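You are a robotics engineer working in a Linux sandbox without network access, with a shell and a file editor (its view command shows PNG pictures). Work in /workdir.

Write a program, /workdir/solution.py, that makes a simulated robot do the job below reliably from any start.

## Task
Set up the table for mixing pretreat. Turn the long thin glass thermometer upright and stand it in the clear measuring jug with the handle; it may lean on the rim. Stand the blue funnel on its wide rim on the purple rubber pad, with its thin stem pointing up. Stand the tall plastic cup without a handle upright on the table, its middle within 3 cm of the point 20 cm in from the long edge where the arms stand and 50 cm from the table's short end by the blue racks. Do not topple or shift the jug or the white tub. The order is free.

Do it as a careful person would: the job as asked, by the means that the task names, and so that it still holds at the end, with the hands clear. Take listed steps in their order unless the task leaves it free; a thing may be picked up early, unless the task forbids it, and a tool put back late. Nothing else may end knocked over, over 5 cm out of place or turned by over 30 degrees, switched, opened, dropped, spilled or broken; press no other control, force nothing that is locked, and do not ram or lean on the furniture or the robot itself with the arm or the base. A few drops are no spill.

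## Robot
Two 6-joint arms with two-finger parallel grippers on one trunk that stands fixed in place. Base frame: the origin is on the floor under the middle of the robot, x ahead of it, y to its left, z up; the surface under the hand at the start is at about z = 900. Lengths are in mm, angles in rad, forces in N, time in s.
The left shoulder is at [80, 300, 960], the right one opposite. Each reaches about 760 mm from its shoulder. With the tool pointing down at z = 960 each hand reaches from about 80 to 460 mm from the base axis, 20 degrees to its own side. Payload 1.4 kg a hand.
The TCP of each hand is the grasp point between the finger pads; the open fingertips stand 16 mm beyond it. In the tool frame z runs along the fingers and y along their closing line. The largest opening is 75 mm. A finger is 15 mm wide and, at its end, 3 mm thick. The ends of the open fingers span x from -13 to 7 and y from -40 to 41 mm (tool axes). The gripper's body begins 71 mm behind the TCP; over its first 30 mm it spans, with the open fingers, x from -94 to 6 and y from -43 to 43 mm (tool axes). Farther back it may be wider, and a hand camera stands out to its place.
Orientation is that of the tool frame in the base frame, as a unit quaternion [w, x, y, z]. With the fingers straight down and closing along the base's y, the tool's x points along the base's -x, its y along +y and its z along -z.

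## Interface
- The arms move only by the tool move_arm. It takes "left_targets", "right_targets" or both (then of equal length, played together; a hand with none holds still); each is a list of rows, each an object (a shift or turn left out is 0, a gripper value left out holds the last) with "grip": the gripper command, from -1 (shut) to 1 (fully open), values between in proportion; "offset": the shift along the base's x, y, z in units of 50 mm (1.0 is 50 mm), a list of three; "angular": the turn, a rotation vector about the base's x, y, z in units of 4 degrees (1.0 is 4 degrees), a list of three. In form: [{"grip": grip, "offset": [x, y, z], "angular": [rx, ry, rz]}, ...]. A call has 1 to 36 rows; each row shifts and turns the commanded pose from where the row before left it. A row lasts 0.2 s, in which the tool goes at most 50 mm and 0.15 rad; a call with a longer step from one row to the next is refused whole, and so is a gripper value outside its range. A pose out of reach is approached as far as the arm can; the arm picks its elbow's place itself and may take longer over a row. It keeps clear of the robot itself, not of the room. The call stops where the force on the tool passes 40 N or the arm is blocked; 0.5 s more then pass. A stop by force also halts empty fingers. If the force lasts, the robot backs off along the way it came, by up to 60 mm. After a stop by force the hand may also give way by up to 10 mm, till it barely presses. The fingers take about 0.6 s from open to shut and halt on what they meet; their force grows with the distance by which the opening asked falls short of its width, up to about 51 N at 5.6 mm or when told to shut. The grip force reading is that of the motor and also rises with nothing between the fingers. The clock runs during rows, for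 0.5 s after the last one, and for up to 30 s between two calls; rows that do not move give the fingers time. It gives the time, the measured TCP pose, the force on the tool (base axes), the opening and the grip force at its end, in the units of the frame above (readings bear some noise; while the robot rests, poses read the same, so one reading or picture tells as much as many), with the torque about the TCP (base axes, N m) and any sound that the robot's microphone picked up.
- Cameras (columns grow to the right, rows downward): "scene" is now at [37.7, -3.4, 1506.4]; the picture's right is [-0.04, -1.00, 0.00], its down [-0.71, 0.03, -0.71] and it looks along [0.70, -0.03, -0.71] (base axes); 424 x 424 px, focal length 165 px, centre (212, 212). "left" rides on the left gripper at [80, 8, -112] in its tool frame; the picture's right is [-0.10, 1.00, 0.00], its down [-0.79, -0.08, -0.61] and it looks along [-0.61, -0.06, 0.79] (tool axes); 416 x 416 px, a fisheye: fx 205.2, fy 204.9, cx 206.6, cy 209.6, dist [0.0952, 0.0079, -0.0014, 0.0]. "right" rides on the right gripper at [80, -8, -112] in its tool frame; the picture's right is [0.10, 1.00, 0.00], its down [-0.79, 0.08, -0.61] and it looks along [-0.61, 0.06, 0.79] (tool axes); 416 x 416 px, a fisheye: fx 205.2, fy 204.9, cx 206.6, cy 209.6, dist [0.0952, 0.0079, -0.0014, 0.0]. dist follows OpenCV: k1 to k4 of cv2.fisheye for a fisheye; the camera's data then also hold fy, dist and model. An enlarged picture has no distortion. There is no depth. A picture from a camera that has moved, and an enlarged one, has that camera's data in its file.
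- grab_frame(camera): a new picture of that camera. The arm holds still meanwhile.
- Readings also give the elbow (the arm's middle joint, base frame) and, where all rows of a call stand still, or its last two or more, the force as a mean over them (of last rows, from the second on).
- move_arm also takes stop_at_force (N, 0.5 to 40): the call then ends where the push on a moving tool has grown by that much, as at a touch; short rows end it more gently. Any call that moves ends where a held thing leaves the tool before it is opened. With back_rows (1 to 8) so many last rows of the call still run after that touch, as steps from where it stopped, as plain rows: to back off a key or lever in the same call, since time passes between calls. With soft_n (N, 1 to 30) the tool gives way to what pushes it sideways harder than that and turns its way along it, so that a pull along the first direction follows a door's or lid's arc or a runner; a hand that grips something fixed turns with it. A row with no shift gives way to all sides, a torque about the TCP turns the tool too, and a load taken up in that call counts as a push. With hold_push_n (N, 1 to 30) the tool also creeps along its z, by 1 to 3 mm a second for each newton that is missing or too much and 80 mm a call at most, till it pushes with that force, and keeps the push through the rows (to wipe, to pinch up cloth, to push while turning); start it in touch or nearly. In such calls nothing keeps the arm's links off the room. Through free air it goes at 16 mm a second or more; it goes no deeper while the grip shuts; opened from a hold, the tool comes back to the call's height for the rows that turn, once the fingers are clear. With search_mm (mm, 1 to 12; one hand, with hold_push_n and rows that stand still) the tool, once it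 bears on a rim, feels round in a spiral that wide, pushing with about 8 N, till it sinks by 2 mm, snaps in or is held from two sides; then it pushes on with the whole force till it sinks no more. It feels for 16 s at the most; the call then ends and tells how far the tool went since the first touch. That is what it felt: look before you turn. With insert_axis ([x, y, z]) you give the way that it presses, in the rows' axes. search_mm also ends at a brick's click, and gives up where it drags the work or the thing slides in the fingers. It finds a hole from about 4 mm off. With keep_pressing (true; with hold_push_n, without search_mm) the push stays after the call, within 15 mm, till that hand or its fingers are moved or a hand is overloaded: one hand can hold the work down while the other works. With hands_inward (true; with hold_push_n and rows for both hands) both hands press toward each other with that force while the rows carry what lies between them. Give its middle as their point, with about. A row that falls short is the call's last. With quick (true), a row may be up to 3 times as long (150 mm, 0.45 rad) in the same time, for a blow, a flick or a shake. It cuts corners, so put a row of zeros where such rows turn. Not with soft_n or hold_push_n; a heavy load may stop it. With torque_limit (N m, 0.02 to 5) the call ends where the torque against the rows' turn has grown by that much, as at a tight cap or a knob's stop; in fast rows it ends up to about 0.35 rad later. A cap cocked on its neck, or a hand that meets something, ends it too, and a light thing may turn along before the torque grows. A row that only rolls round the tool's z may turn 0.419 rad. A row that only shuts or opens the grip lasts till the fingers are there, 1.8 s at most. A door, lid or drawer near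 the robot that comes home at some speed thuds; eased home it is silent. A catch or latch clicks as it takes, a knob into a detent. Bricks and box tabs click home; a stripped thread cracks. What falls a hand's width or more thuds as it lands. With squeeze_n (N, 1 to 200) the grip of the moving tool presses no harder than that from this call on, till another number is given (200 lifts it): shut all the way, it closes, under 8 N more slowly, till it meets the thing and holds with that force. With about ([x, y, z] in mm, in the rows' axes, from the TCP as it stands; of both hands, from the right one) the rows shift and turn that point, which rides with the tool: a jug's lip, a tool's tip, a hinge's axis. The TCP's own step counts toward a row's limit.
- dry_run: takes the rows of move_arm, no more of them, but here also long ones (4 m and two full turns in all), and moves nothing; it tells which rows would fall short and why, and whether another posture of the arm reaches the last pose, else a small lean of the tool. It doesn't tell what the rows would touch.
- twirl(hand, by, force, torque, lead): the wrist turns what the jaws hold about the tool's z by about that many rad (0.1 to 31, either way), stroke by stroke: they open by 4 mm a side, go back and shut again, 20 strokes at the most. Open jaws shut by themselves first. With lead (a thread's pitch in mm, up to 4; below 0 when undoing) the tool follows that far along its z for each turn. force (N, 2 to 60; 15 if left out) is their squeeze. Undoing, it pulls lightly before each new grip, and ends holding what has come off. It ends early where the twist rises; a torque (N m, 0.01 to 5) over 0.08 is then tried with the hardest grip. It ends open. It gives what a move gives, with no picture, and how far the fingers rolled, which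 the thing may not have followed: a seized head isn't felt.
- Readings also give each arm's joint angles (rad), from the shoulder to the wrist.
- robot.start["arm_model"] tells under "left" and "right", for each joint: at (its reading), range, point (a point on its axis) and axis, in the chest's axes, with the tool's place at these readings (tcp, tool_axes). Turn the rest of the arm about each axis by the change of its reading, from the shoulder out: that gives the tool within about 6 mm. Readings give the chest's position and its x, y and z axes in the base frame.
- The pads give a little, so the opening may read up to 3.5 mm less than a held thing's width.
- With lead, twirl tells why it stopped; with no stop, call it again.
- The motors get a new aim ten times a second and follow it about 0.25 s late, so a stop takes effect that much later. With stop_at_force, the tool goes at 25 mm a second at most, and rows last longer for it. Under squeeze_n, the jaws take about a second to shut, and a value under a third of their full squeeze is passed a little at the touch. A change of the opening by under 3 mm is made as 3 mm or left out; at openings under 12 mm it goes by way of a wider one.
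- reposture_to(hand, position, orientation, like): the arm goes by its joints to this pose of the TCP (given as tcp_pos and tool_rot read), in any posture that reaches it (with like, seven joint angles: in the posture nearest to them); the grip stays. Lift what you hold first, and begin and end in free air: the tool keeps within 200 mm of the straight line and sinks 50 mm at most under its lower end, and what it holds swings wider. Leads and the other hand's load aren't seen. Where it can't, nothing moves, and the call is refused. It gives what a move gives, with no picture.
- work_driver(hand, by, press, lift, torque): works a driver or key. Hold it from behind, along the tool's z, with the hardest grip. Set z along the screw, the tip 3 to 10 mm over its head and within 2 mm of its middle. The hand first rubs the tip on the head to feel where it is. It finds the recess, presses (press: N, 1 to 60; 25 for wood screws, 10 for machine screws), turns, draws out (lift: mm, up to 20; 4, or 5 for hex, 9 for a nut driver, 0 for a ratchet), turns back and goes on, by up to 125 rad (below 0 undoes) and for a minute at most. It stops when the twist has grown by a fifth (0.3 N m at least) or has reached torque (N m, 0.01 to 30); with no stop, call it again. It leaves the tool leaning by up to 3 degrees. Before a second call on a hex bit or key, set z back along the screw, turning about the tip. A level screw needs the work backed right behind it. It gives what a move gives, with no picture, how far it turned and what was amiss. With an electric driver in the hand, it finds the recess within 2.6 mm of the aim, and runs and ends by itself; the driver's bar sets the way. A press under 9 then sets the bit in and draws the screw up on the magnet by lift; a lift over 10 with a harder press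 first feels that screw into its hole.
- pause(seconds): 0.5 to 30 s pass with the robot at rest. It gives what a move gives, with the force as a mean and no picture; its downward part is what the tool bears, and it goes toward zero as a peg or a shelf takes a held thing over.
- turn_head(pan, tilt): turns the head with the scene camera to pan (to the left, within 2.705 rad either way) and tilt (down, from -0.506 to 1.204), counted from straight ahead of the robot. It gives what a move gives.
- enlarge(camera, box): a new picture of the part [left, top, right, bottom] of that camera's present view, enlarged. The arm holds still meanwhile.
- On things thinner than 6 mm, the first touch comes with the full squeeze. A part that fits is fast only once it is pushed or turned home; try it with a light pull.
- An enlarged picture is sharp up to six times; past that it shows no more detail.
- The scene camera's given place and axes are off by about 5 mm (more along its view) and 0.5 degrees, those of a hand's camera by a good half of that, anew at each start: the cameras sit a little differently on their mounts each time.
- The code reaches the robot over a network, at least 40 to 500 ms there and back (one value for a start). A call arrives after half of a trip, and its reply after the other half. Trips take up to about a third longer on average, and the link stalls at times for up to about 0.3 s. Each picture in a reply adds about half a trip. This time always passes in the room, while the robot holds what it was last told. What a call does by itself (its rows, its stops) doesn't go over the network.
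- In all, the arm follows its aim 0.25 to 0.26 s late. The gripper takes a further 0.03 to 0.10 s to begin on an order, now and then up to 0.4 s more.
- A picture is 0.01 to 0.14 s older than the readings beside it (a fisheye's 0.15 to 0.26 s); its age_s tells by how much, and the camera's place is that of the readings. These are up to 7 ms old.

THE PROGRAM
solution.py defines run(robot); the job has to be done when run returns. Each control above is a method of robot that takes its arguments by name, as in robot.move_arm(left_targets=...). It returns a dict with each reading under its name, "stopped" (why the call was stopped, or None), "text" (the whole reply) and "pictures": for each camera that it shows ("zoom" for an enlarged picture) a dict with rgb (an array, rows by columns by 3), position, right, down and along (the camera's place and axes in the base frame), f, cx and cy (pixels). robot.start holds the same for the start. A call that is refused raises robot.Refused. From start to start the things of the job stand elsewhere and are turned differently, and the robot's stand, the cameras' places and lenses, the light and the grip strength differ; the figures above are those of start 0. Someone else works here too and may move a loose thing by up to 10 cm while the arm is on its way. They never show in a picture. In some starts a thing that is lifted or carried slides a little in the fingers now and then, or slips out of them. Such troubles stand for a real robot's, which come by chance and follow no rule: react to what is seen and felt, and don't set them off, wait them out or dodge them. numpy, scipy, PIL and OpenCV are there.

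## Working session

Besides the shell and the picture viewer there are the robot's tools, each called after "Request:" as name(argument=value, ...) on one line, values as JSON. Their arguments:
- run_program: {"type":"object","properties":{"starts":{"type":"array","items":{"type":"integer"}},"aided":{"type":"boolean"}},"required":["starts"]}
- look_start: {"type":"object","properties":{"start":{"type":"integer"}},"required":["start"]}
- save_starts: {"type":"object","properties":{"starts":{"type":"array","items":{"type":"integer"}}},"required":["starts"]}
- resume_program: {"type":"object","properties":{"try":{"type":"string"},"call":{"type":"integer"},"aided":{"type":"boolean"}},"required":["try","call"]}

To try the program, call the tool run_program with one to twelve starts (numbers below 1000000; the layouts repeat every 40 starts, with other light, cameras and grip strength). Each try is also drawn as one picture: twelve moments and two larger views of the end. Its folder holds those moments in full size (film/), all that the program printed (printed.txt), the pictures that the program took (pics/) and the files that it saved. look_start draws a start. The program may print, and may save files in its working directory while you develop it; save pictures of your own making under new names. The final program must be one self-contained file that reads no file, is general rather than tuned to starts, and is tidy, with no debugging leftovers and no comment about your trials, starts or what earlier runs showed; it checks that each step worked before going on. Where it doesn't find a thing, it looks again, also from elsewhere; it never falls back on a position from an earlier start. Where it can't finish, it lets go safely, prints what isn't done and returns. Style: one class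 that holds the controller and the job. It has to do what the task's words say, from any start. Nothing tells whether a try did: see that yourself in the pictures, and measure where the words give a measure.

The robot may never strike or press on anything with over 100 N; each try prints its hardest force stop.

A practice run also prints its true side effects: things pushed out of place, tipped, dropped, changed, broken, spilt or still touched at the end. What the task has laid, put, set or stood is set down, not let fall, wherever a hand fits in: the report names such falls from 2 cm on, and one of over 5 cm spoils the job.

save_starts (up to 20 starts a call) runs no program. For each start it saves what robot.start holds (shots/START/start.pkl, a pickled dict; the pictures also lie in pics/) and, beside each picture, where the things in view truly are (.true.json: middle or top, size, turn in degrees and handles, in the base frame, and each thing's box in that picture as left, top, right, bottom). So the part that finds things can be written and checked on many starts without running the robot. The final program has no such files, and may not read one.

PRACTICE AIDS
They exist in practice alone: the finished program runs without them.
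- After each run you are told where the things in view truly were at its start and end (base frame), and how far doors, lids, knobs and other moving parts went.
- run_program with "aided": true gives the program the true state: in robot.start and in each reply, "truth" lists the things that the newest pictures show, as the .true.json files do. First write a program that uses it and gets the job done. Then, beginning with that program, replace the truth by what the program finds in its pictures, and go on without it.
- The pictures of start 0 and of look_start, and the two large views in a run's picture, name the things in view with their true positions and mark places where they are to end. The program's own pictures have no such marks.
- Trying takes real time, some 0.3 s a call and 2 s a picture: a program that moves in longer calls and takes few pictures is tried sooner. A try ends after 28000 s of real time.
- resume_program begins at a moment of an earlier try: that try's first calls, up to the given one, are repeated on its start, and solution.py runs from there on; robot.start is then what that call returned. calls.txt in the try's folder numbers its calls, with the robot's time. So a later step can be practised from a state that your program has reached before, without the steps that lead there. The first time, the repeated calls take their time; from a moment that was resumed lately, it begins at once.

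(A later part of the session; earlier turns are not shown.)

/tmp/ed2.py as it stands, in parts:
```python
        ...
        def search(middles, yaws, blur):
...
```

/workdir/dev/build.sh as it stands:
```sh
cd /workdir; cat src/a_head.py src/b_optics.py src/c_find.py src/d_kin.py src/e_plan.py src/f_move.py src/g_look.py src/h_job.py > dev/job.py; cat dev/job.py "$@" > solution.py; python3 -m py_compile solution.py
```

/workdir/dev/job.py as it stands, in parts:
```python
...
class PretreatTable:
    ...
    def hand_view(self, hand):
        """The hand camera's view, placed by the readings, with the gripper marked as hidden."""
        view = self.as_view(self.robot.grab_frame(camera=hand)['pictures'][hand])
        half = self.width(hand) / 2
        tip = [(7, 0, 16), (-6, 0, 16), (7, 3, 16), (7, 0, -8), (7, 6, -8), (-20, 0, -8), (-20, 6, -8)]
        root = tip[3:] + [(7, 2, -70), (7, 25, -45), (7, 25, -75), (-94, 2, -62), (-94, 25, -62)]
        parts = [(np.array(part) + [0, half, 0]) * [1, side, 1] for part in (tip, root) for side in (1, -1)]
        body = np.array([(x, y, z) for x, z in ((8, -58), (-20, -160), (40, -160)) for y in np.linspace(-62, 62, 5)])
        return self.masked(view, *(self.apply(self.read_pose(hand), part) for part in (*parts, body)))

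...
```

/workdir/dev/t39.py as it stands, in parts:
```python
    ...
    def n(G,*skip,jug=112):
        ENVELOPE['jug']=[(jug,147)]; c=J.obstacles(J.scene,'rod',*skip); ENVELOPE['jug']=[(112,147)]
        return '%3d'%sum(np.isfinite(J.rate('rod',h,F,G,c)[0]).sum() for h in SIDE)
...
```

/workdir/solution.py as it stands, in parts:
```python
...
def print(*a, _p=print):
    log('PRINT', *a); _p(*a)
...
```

```bash
cd /workdir && sh dev/build.sh && cp solution.py clean_076.py && rm -rf src_bak_076 && cp -r src src_bak_076 && python3 - <<'E'
import ast,re,collections
s=open('/workdir/solution.py').read(); t=ast.parse(s)
cls=[n for n in t.body if isinstance(n,ast.ClassDef)][0]
names=[n.name for n in cls.body if isinstance(n,ast.FunctionDef)]
print(len(names),'methods', [n for n,c in collections.Counter(names).items() if c>1])
print('unused methods',[n for n in names if len(re.findall(r'\b'+n+r'\b',s))<2])
consts=[x.id for n in t.body if isinstance(n,ast.Assign) for tg in n.targets for x in ast.walk(tg) if isinstance(x,ast.Name)]
print('unused consts',[n for n in consts if len(re.findall(r'\b'+n+r'\b',s))<2])
print('long',[i+1 for i,l in enumerate(s.split('\n')) if len(l)>120])
print([l.strip() for l in s.split('\n') if re.search(r'open\(|pickle|truth|trial|start \d|print\(',l)])
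print(len(s.split('\n')))
E
python3 -m pyflakes solution.py 2>&1 | head; sed -n 1,59p src/b_optics.py; cat src/f_move.py
```

```text
172 methods []
unused methods ['__init__']
unused consts []
long []
["print(f'While backing out: {trouble}')", "print(f'Moving the {name}: {trouble}')", "print(f'Drawing the {name} nearer: {trouble}')", "print(f'Giving up: {trouble}')", "print('Not done: ' + '; '.join(undone) if undone else 'The table is set.')"]
1986
python3.13: No module named pyflakes
    # ------------------------------------------------------------------ optics

    @staticmethod
    def unit(v):
        return v / np.maximum(np.linalg.norm(v, axis=-1, keepdims=True), 1e-9)

    @staticmethod
    def heading(angle):
        return np.stack([np.cos(angle), np.sin(angle), np.zeros_like(angle)], -1)

    @staticmethod
    def as_view(shot):
        """A picture with its camera; the colours are smoothed, and raised so that their logarithm is tame."""
        rgb = np.asarray(shot['rgb'], np.float32)
        return {'eye': np.array(shot['position'], float),
                'axes': np.array([shot['right'], shot['down'], shot['along']], float),
                'focal': np.array([shot['f'], shot.get('fy', shot['f'])], float),
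                'centre': np.array([shot['cx'], shot['cy']], float),
                'dist': shot['dist'] if shot.get('model') == 'fisheye' else None,
                'rgb': cv2.GaussianBlur(rgb + 12, (0, 0), 0.8),
                'hidden': np.zeros(rgb.shape[:2], bool)}

    @staticmethod
    def displaced(view, change):
        """The view with its camera shifted by change[:3] and turned by change[3:6] degrees."""
        turn = Rotation.from_rotvec(change[3:6], degrees=True).as_matrix()
        return dict(view, eye=view['eye'] + change[:3], axes=view['axes'] @ turn.T)

    @staticmethod
    def project(view, points):
        d = (np.asarray(points, float) - view['eye']) @ view['axes'].T
        if view['dist'] is None:
            return view['centre'] + view['focal'] * d[..., :2] / np.maximum(d[..., 2:], 1.0)
        r = np.maximum(np.linalg.norm(d[..., :2], axis=-1, keepdims=True), 1e-9)
        angle = np.arctan2(r, d[..., 2:])
        bent = angle * np.polyval([*view['dist'][::-1], 1.0], angle ** 2)
        return view['centre'] + view['focal'] * d[..., :2] * bent / r

    def ray(self, view, pixels):
        xy = (np.asarray(pixels, float) - view['centre']) / view['focal']
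        depth = np.ones_like(xy[..., :1])
        if view['dist'] is not None:
            angle = bent = np.maximum(np.linalg.norm(xy, axis=-1, keepdims=True), 1e-9)
            for _ in range(8):
                angle = bent / np.polyval([*view['dist'][::-1], 1.0], angle ** 2)
            xy, depth = xy * np.sin(angle) / bent, np.cos(angle)
        return self.unit(np.concatenate([xy, depth], -1) @ view['axes'])

    def cast(self, view, pixels, height):
        """Where the pixels' rays come down to that height."""
        d = self.ray(view, pixels)
        return view['eye'] + d * (height - view['eye'][2]) / np.minimum(d[..., 2:], -1e-3)

    @staticmethod
    def sample(image, pixels):
        """The image's values at a two-dimensional array of pixels."""
        grid = np.clip(pixels - 0.5, -9, 9999).astype(np.float32)
        return cv2.remap(image, grid[..., 0], grid[..., 1], cv2.INTER_LINEAR, borderMode=cv2.BORDER_REPLICATE)

    # ------------------------------------------------------------------ moving

    def read_pose(self, hand):
        w, x, y, z = self.reading[hand + '_tool_rot']
        pose = self.shift(self.reading[hand + '_tcp_pos'])
        pose[:3, :3] = Rotation.from_quat([x, y, z, w]).as_matrix()
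        return pose

    def read_joints(self, hand):
        a, mirror = self.reading[hand + '_joint angles'], -SIDE[hand]
        return np.array([mirror * a[0], a[1], a[3], a[4], mirror * (a[5] - np.pi / 2), mirror * a[6]])

    def true_joints(self, hand):
        return self.read_joints(hand) + self.play[hand]

    def true_pose(self, hand):
        return self.tool_pose(hand, self.true_joints(hand))

    @staticmethod
    def steps(poses):
        """The shifts and the turns (rotation vectors) from each pose to the next."""
        turns = Rotation.from_matrix(poses[1:, :3, :3] @ np.swapaxes(poses[:-1, :3, :3], 1, 2))
        return np.diff(poses[:, :3, 3], axis=0), turns.as_rotvec()

    def between(self, a, b, share):
        """The pose that lies this share of the way from a to b."""
        (offset,), (twist,) = self.steps(np.array([a, b]))
        pose = self.shift(a[:3, 3] + share * offset)
        pose[:3, :3] = Rotation.from_rotvec(share * twist).as_matrix() @ a[:3, :3]
        return pose

    def send(self, hand, rows, **options):
        self.reading = self.robot.move_arm(**{hand + '_targets': rows}, **options)
        if self.reading['stopped'] or 'out of reach' in self.reading['text']:
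            self.aim[hand] = self.read_pose(hand)
            raise self.Trouble(f"the {hand} arm stopped: {self.reading['stopped'] or 'out of reach'}")

    def command(self, hand, poses, pace):
        """Leads the commanded pose through these poses, with a soft start and end, at that share of the top speed."""
        poses = np.array([self.aim[hand], *poses])
        offsets, twists = self.steps(poses)
        lengths = np.maximum(np.linalg.norm(offsets, axis=1) / 50, np.linalg.norm(twists, axis=1) / 0.15) + 1e-9
        marks = np.append(0, lengths.cumsum())
        count = int(1.35 * marks[-1] / pace) + 1
        times = np.linspace(0, 1, count + 1)
        progress = times - 0.33 * np.sin(2 * np.pi * times) / (2 * np.pi)
        at = np.interp(marks[-1] * progress, marks, np.arange(len(poses)))
        legs = np.minimum(at.astype(int), len(poses) - 2)
        stops = np.array([self.between(poses[k], poses[k + 1], t - k) for k, t in zip(legs, at)])
        rows = [{'offset': (offset / 50).tolist(), 'angular': (np.degrees(twist) / 4).tolist()}
                for offset, twist in zip(*self.steps(stops))]
        self.aim[hand] = poses[-1]
        for first in range(0, count, 36):
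            self.send(hand, rows[first:first + 36])

    def follow(self, hand, path, pace):
        """Moves along a path of true joint angles, leading the joints by a part of what friction holds them back."""
        if path is None:
            raise self.Trouble(f'no clear way for the {hand} arm')
        lead, aims = np.zeros(6), []
        for before, q in zip(path, path[1:]):
            lead = np.clip(lead + q - before, -0.6 * JOINT_FRICTION, 0.6 * JOINT_FRICTION)
            aims.append(np.clip(q - self.play[hand] + lead, JOINT_LOW - 0.02, JOINT_HIGH + 0.02))
        self.command(hand, self.tool_pose(hand, np.array(aims)), pace)

    def reachable(self, hand, pose):
        return not np.isnan(self.joints_for(hand, pose)[0])

    def attainable(self, hand, pose):
        """The pose or, where it lies just beyond the arm, one close by that the arm gets to."""
        for back in (0, 3, -3, 6, -6, 10, -10, 15, -15):
            if self.reachable(hand, self.drawn_back(hand, pose, 0, back)):
                return self.drawn_back(hand, pose, 0, back)
        raise self.Trouble(f'a pose is beyond the {hand} arm')

    def slide(self, hand, pose, pace=0.25):
        """Moves the tool straight to a true pose nearby."""
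        start, pose = self.true_pose(hand), self.attainable(hand, pose)
        path = self.joints_for(hand, np.array([self.between(start, pose, share) for share in np.linspace(0.1, 1, 10)]))
        self.follow(hand, np.vstack([self.true_joints(hand), path[~np.isnan(path[:, 0])]]), pace)

    def settle(self, hand, pose, tolerance=2.0, tries=4):
        """Moves to a true pose nearby, and nudges each joint that friction leaves short of it."""
        pose = self.attainable(hand, pose)
        self.slide(hand, pose)
        wanted = self.joints_for(hand, pose)
        for _ in range(tries):
            if np.linalg.norm((self.true_pose(hand) - pose)[:3, 3]) < tolerance:
                break
            short = wanted - self.true_joints(hand)
            short -= FLEX * short[2] * np.clip(2.5 - 2.5 * wanted[2], 0, 1)
            aim = np.nan_to_num(self.joints_for(hand, self.aim[hand]) - self.read_joints(hand))
            way = np.sign(short) * (np.abs(short) > 0.0012)
            lead = np.where(way != 0, short + way * np.maximum(aim * way, 0.6 * JOINT_FRICTION), aim)
            aims = np.clip(self.read_joints(hand) + lead, JOINT_LOW - 0.02, JOINT_HIGH + 0.02)
            self.command(hand, [self.tool_pose(hand, aims)], 0.25)

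    def open_to(self, hand, opening):
        self.send(hand, [{'grip': 2 * opening / MAX_OPENING - 1}, {}], squeeze_n=200)

    def shut(self, hand, force):
        self.send(hand, [{'grip': -1}] + [{}] * 6, squeeze_n=force)

    def width(self, hand):
        return self.reading[hand + '_width']

    def fix_aim(self, hand):
        """Commands the pose that the hand is at outright, so that the commanded pose is known again."""
        pose = self.tool_pose(hand, self.read_joints(hand))
        x, y, z, w = Rotation.from_matrix(pose[:3, :3]).as_quat()
        self.reading = self.robot.reposture_to(hand=hand, position=pose[:3, 3].tolist(), orientation=[w, x, y, z])
        self.aim[hand] = pose

    def empty_path(self, hand, end):
        """Joint angles that take the empty hand from where it is to that posture, or None."""
        return self.free_path(hand, self.true_joints(hand), end, self.obstacles(self.scene), self.width(hand))

    def go_home(self, hand):
        """Takes the empty hand up and out of the way."""
        path = self.empty_path(hand, self.home(hand))
        if path is None:
            q = self.true_joints(hand)
            back = self.joints_for(hand, self.drawn_back(hand, self.true_pose(hand), 50, 50))
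            path = self.through([q, q if np.isnan(back[0]) else back, np.append(q[0], HOME[1:]), self.home(hand)], 0.04)
        self.follow(hand, path, 0.9)
        self.fix_aim(hand)

    def wake(self):
        """Folds both arms back from the table and swings them out of the scene camera's view."""
        for hand in SIDE:
            self.open_to(hand, 20)
            pose = self.read_pose(hand)
            if pose[2, 3] < 1000:
                self.command(hand, [self.drawn_back(hand, pose, 10, 45)], 0.6)
            start = self.read_joints(hand)
            shapes = [np.array([start[0], *shape, 0, 0]) for shape in (*FOLDED, HOME[1:4])]
            self.follow(hand, self.through([start, *shapes, self.home(hand)], 0.04), 0.9)
            self.fix_aim(hand)
```

Request:
run_program(starts=[6060,6061,6062,6063,6064,6065,6066,6067,6068,6069,6070,6071])

```text
start 6060: the program ran to its end; ended at 205 s after 126 calls; force stops 0; side effects: none; picture: runs/076_start6060/film.png
truly, at the start (base frame, mm): lab thermometer middle [470.0, -44.0, 905.0], turned 115.0 degrees; measuring jug middle [505.0, -457.0, 972.0], turned -134.0 degrees; funnel middle [647.0, -135.0, 962.0], turned -86.0 degrees; rubber pad middle [430.0, 204.0, 906.0], turned -112.0 degrees; plastic cup middle [714.0, 119.0, 970.0], turned -5.0 degrees; white table far end top [730.0, -170.0, 900.0], turned 0.0 degrees; white ink tub middle [886.0, 42.0, 954.0], turned 163.0 degrees
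truly, at the end (base frame, mm): lab thermometer middle [463.0, -446.0, 1053.0], turned -172.0 degrees; measuring jug middle [505.0, -457.0, 972.0], turned -134.0 degrees; funnel middle [438.0, 198.0, 974.0], turned -47.0 degrees; rubber pad middle [430.0, 204.0, 906.0], turned -112.0 degrees; plastic cup middle [549.0, -155.0, 970.0], turned -29.0 degrees; white table far end top [730.0, -170.0, 900.0], turned 0.0 degrees; white ink tub middle [886.0, 42.0, 954.0], turned 163.0 degrees
The table is set.

start 6061: the program ran to its end; ended at 198 s after 120 calls; force stops 0; side effects: none; picture: runs/076_start6061/film.png
truly, at the start (base frame, mm): lab thermometer middle [442.0, -6.0, 905.0], turned 20.0 degrees; measuring jug middle [460.0, -264.0, 972.0], turned -32.0 degrees; funnel middle [605.0, 178.0, 962.0], turned 132.0 degrees; rubber pad middle [428.0, 306.0, 906.0], turned 85.0 degrees; plastic cup middle [689.0, 353.0, 970.0], turned 137.0 degrees; white table far end top [680.0, -70.0, 900.0], turned 0.0 degrees; white ink tub middle [776.0, 71.0, 954.0], turned -90.0 degrees; sleeve hoop middle [427.0, -654.0, 989.0], turned -16.0 degrees; sleeve hoop middle [443.0, -660.0, 974.0], turned 0.0 degrees; bar clamp middle [322.0, -854.0, 791.0], turned 0.0 degrees
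truly, at the end (base frame, mm): lab thermometer middle [410.0, -215.0, 1053.0], turned 132.0 degrees; measuring jug middle [460.0, -264.0, 972.0], turned -31.0 degrees; funnel middle [419.0, 306.0, 974.0], turned 146.0 degrees; rubber pad middle [428.0, 306.0, 906.0], turned 85.0 degrees; plastic cup middle [510.0, -47.0, 970.0], turned 101.0 degrees; white table far end top [680.0, -70.0, 900.0], turned 0.0 degrees; white ink tub middle [776.0, 71.0, 954.0], turned -90.0 degrees; sleeve hoop middle [427.0, -654.0, 989.0], turned -16.0 degrees; sleeve hoop middle [443.0, -660.0, 974.0], turned 0.0 degrees
The table is set.

start 6062: the program ran to its end; ended at 495 s after 245 calls; force stops 0; side effects: none; picture: runs/076_start6062/film.png
truly, at the start (base frame, mm): lab thermometer middle [477.0, -67.0, 905.0], turned -118.0 degrees; measuring jug middle [547.0, -429.0, 972.0], turned -144.0 degrees; funnel middle [802.0, -131.0, 962.0], turned 79.0 degrees; rubber pad middle [477.0, 209.0, 906.0], turned -57.0 degrees; plastic cup middle [827.0, 170.0, 970.0], turned 42.0 degrees; white table far end top [780.0, -220.0, 900.0], turned 0.0 degrees; white ink tub middle [977.0, 41.0, 954.0], turned 60.0 degrees
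truly, at the end (base frame, mm): lab thermometer middle [508.0, -420.0, 1053.0], turned -174.0 degrees; measuring jug middle [547.0, -429.0, 972.0], turned -144.0 degrees; funnel middle [468.0, 208.0, 974.0], turned 132.0 degrees; rubber pad middle [477.0, 209.0, 906.0], turned -57.0 degrees; plastic cup middle [602.0, -201.0, 970.0], turned 39.0 degrees; white ink tub middle [977.0, 41.0, 954.0], turned 60.0 degrees
The table is set.

start 6063: the program ran to its end; ended at 478 s after 257 calls; force stops 0; side effects: none; picture: runs/076_start6063/film.png
truly, at the start (base frame, mm): lab thermometer middle [437.0, -204.0, 905.0], turned -132.0 degrees; measuring jug middle [501.0, -494.0, 972.0], turned -5.0 degrees; funnel middle [830.0, -271.0, 962.0], turned 62.0 degrees; rubber pad middle [516.0, 132.0, 906.0], turned -90.0 degrees; plastic cup middle [796.0, 115.0, 970.0], turned 32.0 degrees; white table far end top [680.0, -220.0, 900.0], turned 0.0 degrees; white ink tub middle [1006.0, -31.0, 954.0], turned 98.0 degrees; sleeve hoop middle [427.0, -804.0, 989.0], turned -16.0 degrees; sleeve hoop middle [443.0, -810.0, 974.0], turned 0.0 degrees
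truly, at the end (base frame, mm): lab thermometer middle [441.0, -492.0, 1024.0], turned 166.0 degrees; measuring jug middle [501.0, -494.0, 972.0], turned -5.0 degrees; funnel middle [514.0, 127.0, 974.0], turned 136.0 degrees; rubber pad middle [516.0, 132.0, 906.0], turned -90.0 degrees; plastic cup middle [512.0, -211.0, 970.0], turned 26.0 degrees; white table far end top [680.0, -220.0, 900.0], turned 0.0 degrees; white ink tub middle [1006.0, -31.0, 954.0], turned 98.0 degrees
Moving the rod: the right hand does not see the rod where it was
The table is set.

start 6064: the program ran to its end; ended at 454 s after 246 calls; force stops 0; side effects: none; picture: runs/076_start6064/film.png
truly, at the start (base frame, mm): lab thermometer middle [463.0, 9.0, 905.0], turned 77.0 degrees; measuring jug middle [662.0, -335.0, 972.0], turned -20.0 degrees; funnel middle [645.0, -52.0, 962.0], turned 96.0 degrees; rubber pad middle [619.0, 329.0, 906.0], turned -60.0 degrees; plastic cup middle [797.0, 325.0, 970.0], turned -170.0 degrees; white table far end top [780.0, -20.0, 900.0], turned 0.0 degrees; white ink tub middle [874.0, -20.0, 954.0], turned -131.0 degrees; sleeve hoop middle [527.0, -604.0, 989.0], turned -16.0 degrees; sleeve hoop middle [543.0, -610.0, 974.0], turned 0.0 degrees
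truly, at the end (base frame, mm): lab thermometer middle [651.0, -382.0, 1052.0], turned -79.0 degrees; measuring jug middle [662.0, -335.0, 972.0], turned -20.0 degrees; funnel middle [610.0, 326.0, 974.0], turned 139.0 degrees; rubber pad middle [619.0, 329.0, 906.0], turned -60.0 degrees; plastic cup middle [608.0, 9.0, 970.0], turned 89.0 degrees; white table far end top [780.0, -20.0, 900.0], turned 0.0 degrees; white ink tub middle [874.0, -20.0, 954.0], turned -131.0 degrees
truly, parts that move: second cuff lock turns from 0 (shut) to 100 (open) degrees: -1 at the start, -1 to -1 on the way, -1 at the end
The table is set.

start 6065: the program ran to its end; ended at 392 s after 173 calls; force stops 0; side effects: none; picture: runs/076_start6065/film.png
truly, at the start (base frame, mm): lab thermometer middle [440.0, 57.0, 905.0], turned -119.0 degrees; measuring jug middle [614.0, -260.0, 972.0], turned 88.0 degrees; funnel middle [751.0, -17.0, 962.0], turned 68.0 degrees; rubber pad middle [562.0, 292.0, 906.0], turned -126.0 degrees; plastic cup middle [766.0, 395.0, 970.0], turned -133.0 degrees; white table far end top [680.0, -20.0, 900.0], turned 0.0 degrees; white ink tub middle [936.0, 2.0, 954.0], turned 94.0 degrees; sleeve hoop middle [427.0, -604.0, 989.0], turned -16.0 degrees; sleeve hoop middle [443.0, -610.0, 974.0], turned 0.0 degrees; bar clamp middle [322.0, -804.0, 791.0], turned 0.0 degrees; sleeve platen middle [473.0, -809.0, 941.0], turned 0.0 degrees
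truly, at the end (base frame, mm): lab thermometer middle [574.0, -310.0, 1053.0], turned -139.0 degrees; measuring jug middle [614.0, -260.0, 972.0], turned 88.0 degrees; funnel middle [553.0, 301.0, 974.0], turned 104.0 degrees; rubber pad middle [562.0, 292.0, 906.0], turned -126.0 degrees; plastic cup middle [495.0, 0.0, 970.0], turned -131.0 degrees; white table far end top [680.0, -20.0, 900.0], turned 0.0 degrees; white ink tub middle [936.0, 2.0, 954.0], turned 94.0 degrees; sleeve hoop middle [427.0, -604.0, 989.0], turned -16.0 degrees; bar clamp middle [322.0, -804.0, 791.0], turned 0.0 degrees; sleeve hoop middle [443.0, -610.0, 974.0], turned 0.0 degrees
truly, parts that move: second cuff lock turns from 0 (shut) to 100 (open) degrees: -1 at the start, -1 to -1 on the way, -1 at the end
Moving the funnel: the left arm stopped: stopped in row 7 (left hand): the held thing left the tool; the commanded pose is now the measured one
The table is set.

start 6066: the program ran to its end; ended at 708 s after 364 calls; force stops 0; side effects: none; picture: runs/076_start6066/film.png
truly, at the start (base frame, mm): lab thermometer middle [478.0, 28.0, 905.0], turned 107.0 degrees; measuring jug middle [492.0, -340.0, 972.0], turned -122.0 degrees; funnel middle [683.0, -75.0, 962.0], turned -106.0 degrees; rubber pad middle [627.0, 180.0, 906.0], turned 128.0 degrees; plastic cup middle [831.0, 288.0, 970.0], turned -80.0 degrees; white table far end top [780.0, -120.0, 900.0], turned 0.0 degrees; white ink tub middle [932.0, -11.0, 954.0], turned -90.0 degrees
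truly, at the end (base frame, mm): lab thermometer middle [449.0, -328.0, 1053.0], turned -170.0 degrees; measuring jug middle [492.0, -340.0, 972.0], turned -122.0 degrees; funnel middle [624.0, 163.0, 974.0], turned -91.0 degrees; rubber pad middle [627.0, 180.0, 906.0], turned 128.0 degrees; plastic cup middle [603.0, -106.0, 970.0], turned -85.0 degrees; white table far end top [780.0, -120.0, 900.0], turned 0.0 degrees; white ink tub middle [932.0, -11.0, 954.0], turned -90.0 degrees
Moving the rod: the left hand does not see the rod where it was
Moving the cup: no clear way for the left arm
Moving the cup: no clear way for the left arm
The table is set.

start 6067: the program ran to its end; ended at 290 s after 154 calls; force stops 0; side effects: none; picture: runs/076_start6067/film.png
truly, at the start (base frame, mm): lab thermometer middle [421.0, -19.0, 905.0], turned 50.0 degrees; measuring jug middle [398.0, -258.0, 972.0], turned -100.0 degrees; funnel middle [666.0, -100.0, 962.0], turned -111.0 degrees; rubber pad middle [417.0, 231.0, 906.0], turned -67.0 degrees; plastic cup middle [625.0, 302.0, 970.0], turned -130.0 degrees; white table far end top [680.0, -20.0, 900.0], turned 0.0 degrees; white ink tub middle [783.0, 144.0, 954.0], turned 77.0 degrees; sleeve hoop middle [427.0, -604.0, 989.0], turned -16.0 degrees; sleeve hoop middle [443.0, -610.0, 974.0], turned 0.0 degrees; bar clamp middle [322.0, -804.0, 791.0], turned 0.0 degrees; sleeve platen middle [473.0, -809.0, 941.0], turned 0.0 degrees
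truly, at the end (base frame, mm): lab thermometer middle [366.0, -207.0, 1053.0], turned 138.0 degrees; measuring jug middle [398.0, -258.0, 972.0], turned -100.0 degrees; funnel middle [417.0, 226.0, 974.0], turned -62.0 degrees; rubber pad middle [417.0, 231.0, 906.0], turned -67.0 degrees; plastic cup middle [505.0, -11.0, 970.0], turned -162.0 degrees; white ink tub middle [783.0, 144.0, 954.0], turned 77.0 degrees; sleeve hoop middle [427.0, -604.0, 989.0], turned -16.0 degrees; bar clamp middle [322.0, -804.0, 791.0], turned 0.0 degrees; sleeve hoop middle [443.0, -610.0, 974.0], turned 0.0 degrees
Moving the rod: the thermometer has swung round in the fingers
The table is set.

start 6068: the program ran to its end; ended at 399 s after 222 calls; force stops 0; side effects: none; picture: runs/076_start6068/film.png
truly, at the start (base frame, mm): lab thermometer middle [491.0, -91.0, 905.0], turned 48.0 degrees; measuring jug middle [668.0, -318.0, 972.0], turned 7.0 degrees; funnel middle [796.0, -84.0, 962.0], turned 141.0 degrees; rubber pad middle [566.0, 330.0, 906.0], turned 177.0 degrees; plastic cup middle [708.0, 95.0, 970.0], turned -114.0 degrees; white table far end top [730.0, -70.0, 900.0], turned 0.0 degrees; white ink tub middle [916.0, 133.0, 954.0], turned -178.0 degrees; sleeve hoop middle [477.0, -654.0, 989.0], turned -16.0 degrees; sleeve hoop middle [493.0, -660.0, 974.0], turned 0.0 degrees
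truly, at the end (base frame, mm): lab thermometer middle [608.0, -323.0, 1024.0], turned -163.0 degrees; measuring jug middle [668.0, -318.0, 972.0], turned 7.0 degrees; funnel middle [559.0, 323.0, 974.0], turned -138.0 degrees; rubber pad middle [566.0, 330.0, 906.0], turned 177.0 degrees; plastic cup middle [546.0, -59.0, 970.0], turned -143.0 degrees; white table far end top [730.0, -70.0, 900.0], turned 0.0 degrees; white ink tub middle [916.0, 133.0, 954.0], turned -178.0 degrees; sleeve hoop middle [477.0, -654.0, 989.0], turned -16.0 degrees
truly, parts that move: second cuff lock turns from 0 (shut) to 100 (open) degrees: -1 at the start, -1 to -1 on the way, -1 at the end
Moving the cup: the left hand does not see the cup where it was
The table is set.

start 6069: the program ran to its end; ended at 312 s after 179 calls; force stops 0; side effects: none; picture: runs/076_start6069/film.png
truly, at the start (base frame, mm): lab thermometer middle [537.0, 73.0, 905.0], turned -38.0 degrees; measuring jug middle [561.0, -325.0, 972.0], turned 147.0 degrees; funnel middle [770.0, 162.0, 962.0], turned -102.0 degrees; rubber pad middle [563.0, 322.0, 906.0], turned -37.0 degrees; plastic cup middle [772.0, 317.0, 970.0], turned 156.0 degrees; white table far end top [830.0, -70.0, 900.0], turned 0.0 degrees; white ink tub middle [966.0, 225.0, 954.0], turned 160.0 degrees
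truly, at the end (base frame, mm): lab thermometer middle [535.0, -331.0, 1028.0], turned 179.0 degrees; measuring jug middle [561.0, -325.0, 972.0], turned 147.0 degrees; funnel middle [564.0, 309.0, 974.0], turned -86.0 degrees; rubber pad middle [563.0, 322.0, 906.0], turned -37.0 degrees; plastic cup middle [641.0, -44.0, 970.0], turned 161.0 degrees; white table far end top [830.0, -70.0, 900.0], turned 0.0 degrees; white ink tub middle [966.0, 225.0, 954.0], turned 160.0 degrees
The table is set.

start 6070: the program ran to its end; ended at 258 s after 157 calls; force stops 0; side effects: none; picture: runs/076_start6070/film.png
truly, at the start (base frame, mm): lab thermometer middle [511.0, 102.0, 905.0], turned 157.0 degrees; measuring jug middle [578.0, -228.0, 972.0], turned 166.0 degrees; funnel middle [746.0, 26.0, 962.0], turned 1.0 degrees; rubber pad middle [587.0, 327.0, 906.0], turned 92.0 degrees; plastic cup middle [758.0, 364.0, 970.0], turned 134.0 degrees; white table far end top [780.0, -20.0, 900.0], turned 0.0 degrees; white ink tub middle [938.0, -3.0, 954.0], turned 79.0 degrees; sleeve hoop middle [527.0, -604.0, 989.0], turned -16.0 degrees; sleeve hoop middle [543.0, -610.0, 974.0], turned 0.0 degrees
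truly, at the end (base frame, mm): lab thermometer middle [541.0, -234.0, 1053.0], turned -178.0 degrees; measuring jug middle [578.0, -228.0, 972.0], turned 166.0 degrees; funnel middle [593.0, 327.0, 974.0], turned 31.0 degrees; rubber pad middle [587.0, 327.0, 906.0], turned 92.0 degrees; plastic cup middle [602.0, -11.0, 970.0], turned 98.0 degrees; white table far end top [780.0, -20.0, 900.0], turned 0.0 degrees; white ink tub middle [938.0, -3.0, 954.0], turned 79.0 degrees
The table is set.

start 6071: the program ran to its end; ended at 242 s after 133 calls; force stops 0; side effects: none; picture: runs/076_start6071/film.png
truly, at the start (base frame, mm): lab thermometer middle [417.0, -101.0, 905.0], turned 152.0 degrees; measuring jug middle [498.0, -327.0, 972.0], turned -51.0 degrees; funnel middle [672.0, 65.0, 962.0], turned -166.0 degrees; rubber pad middle [366.0, 274.0, 906.0], turned 174.0 degrees; plastic cup middle [652.0, 266.0, 970.0], turned 61.0 degrees; white table far end top [680.0, -120.0, 900.0], turned 0.0 degrees; white ink tub middle [854.0, 178.0, 954.0], turned 160.0 degrees; sleeve hoop middle [427.0, -704.0, 989.0], turned -16.0 degrees; sleeve hoop middle [443.0, -710.0, 974.0], turned 0.0 degrees
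truly, at the end (base frame, mm): lab thermometer middle [438.0, -316.0, 1053.0], turned -168.0 degrees; measuring jug middle [498.0, -327.0, 972.0], turned -51.0 degrees; funnel middle [360.0, 261.0, 974.0], turned -150.0 degrees; rubber pad middle [366.0, 274.0, 906.0], turned 175.0 degrees; plastic cup middle [516.0, -100.0, 970.0], turned 3.0 degrees; white table far end top [680.0, -120.0, 900.0], turned 0.0 degrees; white ink tub middle [854.0, 178.0, 954.0], turned 160.0 degrees; sleeve hoop middle [427.0, -704.0, 989.0], turned -16.0 degrees; sleeve hoop middle [443.0, -710.0, 974.0], turned 0.0 degrees
Moving the rod: the right hand does not see the rod where it was
The table is set.
```

View /workdir/runs/076_start6066/film.png

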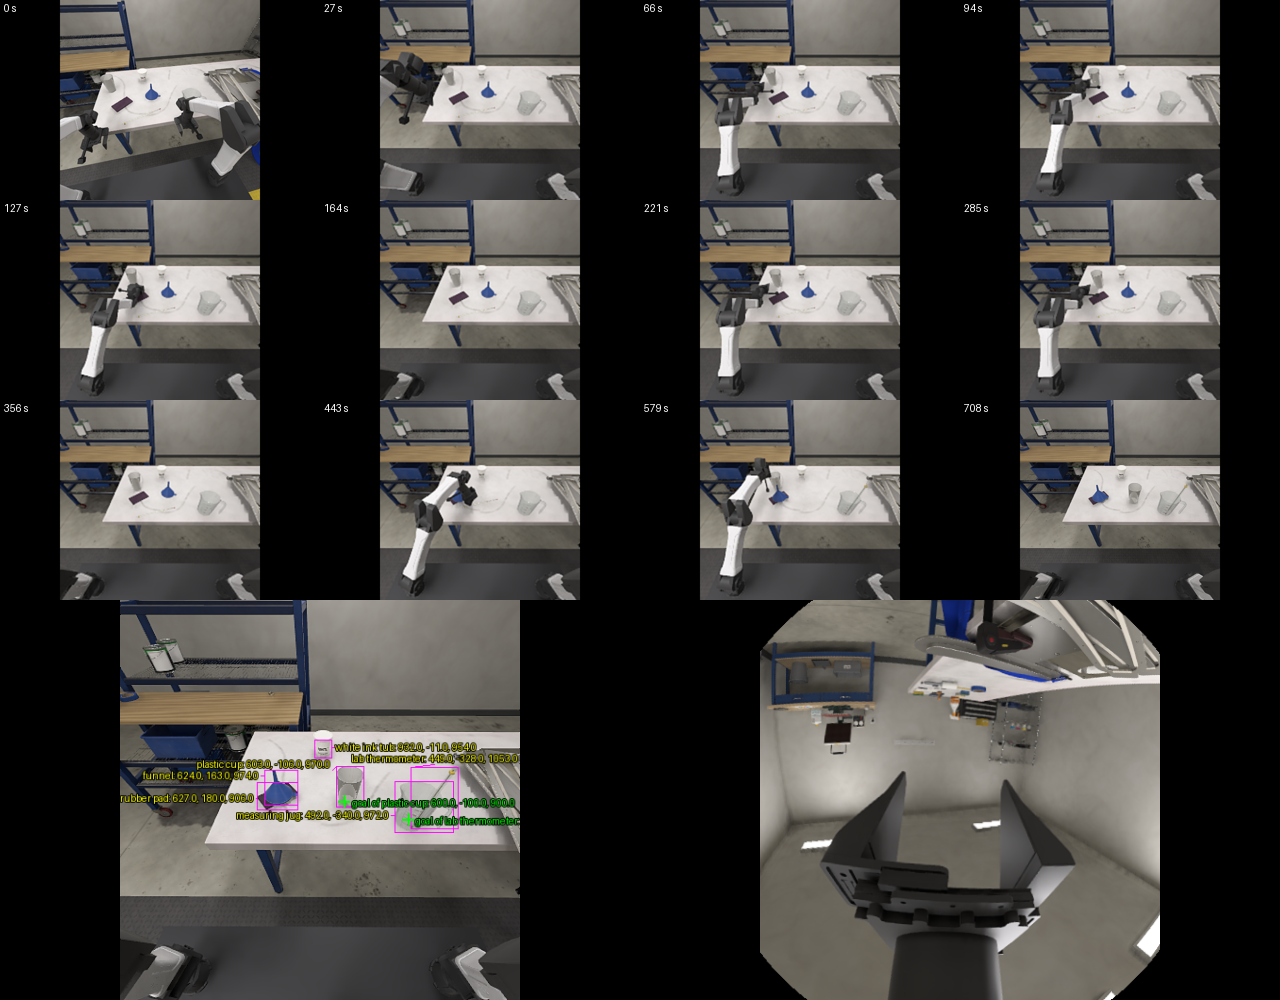

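View /workdir/runs/076_start6067/film.png

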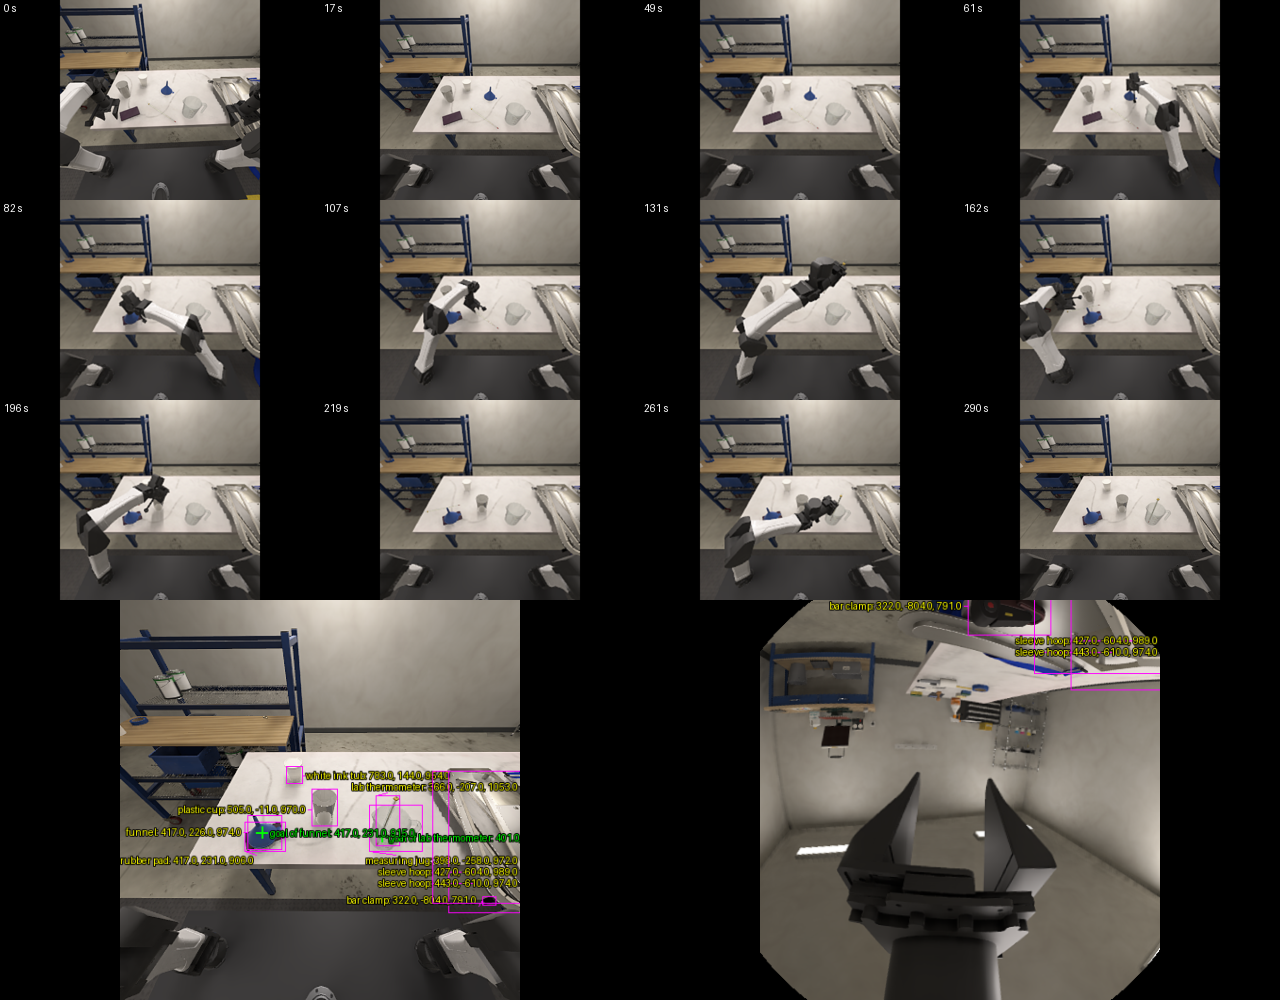

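```bash
cd /workdir && cut -c1-110 runs/076_start6066/calls.txt | awk '{print $1,$2,$4}' | awk '{ if ($3==p) {n++} else { if (p!="") printf "%s×%d ", p, n; if ($3=="reposture_to") printf "[#%s %ss]\n", $1,$2; p=$3; n=1 } }' | sed 's/move_arm/mv/g;s/grab_frame/gf/g;s/enlarge/en/g;s/reposture_to×[0-9]//g' | head -40
```

```text
mv×3 [#4 10.0s]
 mv×3 [#8 20.5s]
 turn_head×1 gf×1 en×3 mv×1 gf×1 mv×1 [#17 33.0s]
 mv×1 gf×1 mv×1 [#21 43.0s]
 en×3 mv×2 gf×1 mv×1 gf×1 mv×5 [#35 72.7s]
 en×3 mv×2 gf×1 mv×1 gf×1 mv×5 [#49 103.1s]
 en×3 mv×2 gf×1 mv×1 gf×1 mv×5 [#63 134.4s]
 en×3 mv×2 gf×1 mv×1 gf×1 mv×5 [#77 164.7s]
 en×3 mv×2 gf×1 mv×1 gf×1 mv×5 [#91 196.6s]
 en×3 mv×2 gf×1 mv×1 gf×1 mv×5 [#105 227.6s]
 en×3 mv×2 gf×1 mv×1 gf×1 mv×5 [#119 260.2s]
 en×3 mv×2 gf×1 mv×1 gf×1 mv×5 [#133 291.6s]
 en×3 mv×2 gf×1 mv×1 gf×1 mv×5 [#147 324.7s]
 en×3 mv×2 gf×1 mv×1 gf×1 mv×5 [#161 356.1s]
 en×3 mv×2 gf×1 mv×1 gf×1 mv×6 gf×1 mv×1 gf×1 mv×9 [#188 409.0s]
 en×3 mv×2 gf×1 mv×1 gf×1 mv×1 [#198 430.0s]
 en×3 mv×2 gf×1 mv×2 gf×1 mv×6 gf×1 mv×11 [#226 479.1s]
 en×3 mv×3 gf×1 mv×2 gf×1 mv×3 gf×1 mv×5 en×2 mv×3 en×1 mv×5 en×1 mv×10 [#268 551.8s]
 en×4 mv×2 gf×1 mv×3 gf×1 mv×1 gf×1 mv×9 gf×1 mv×9 [#301 601.4s]
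 en×4 mv×2 gf×1 mv×3 gf×1 mv×7 gf×1 mv×9 [#330 649.5s]
 en×4 mv×2 gf×1 mv×2 gf×1 mv×8 gf×1 mv×2 gf×1 mv×7 [#360 705.8s]
 
```

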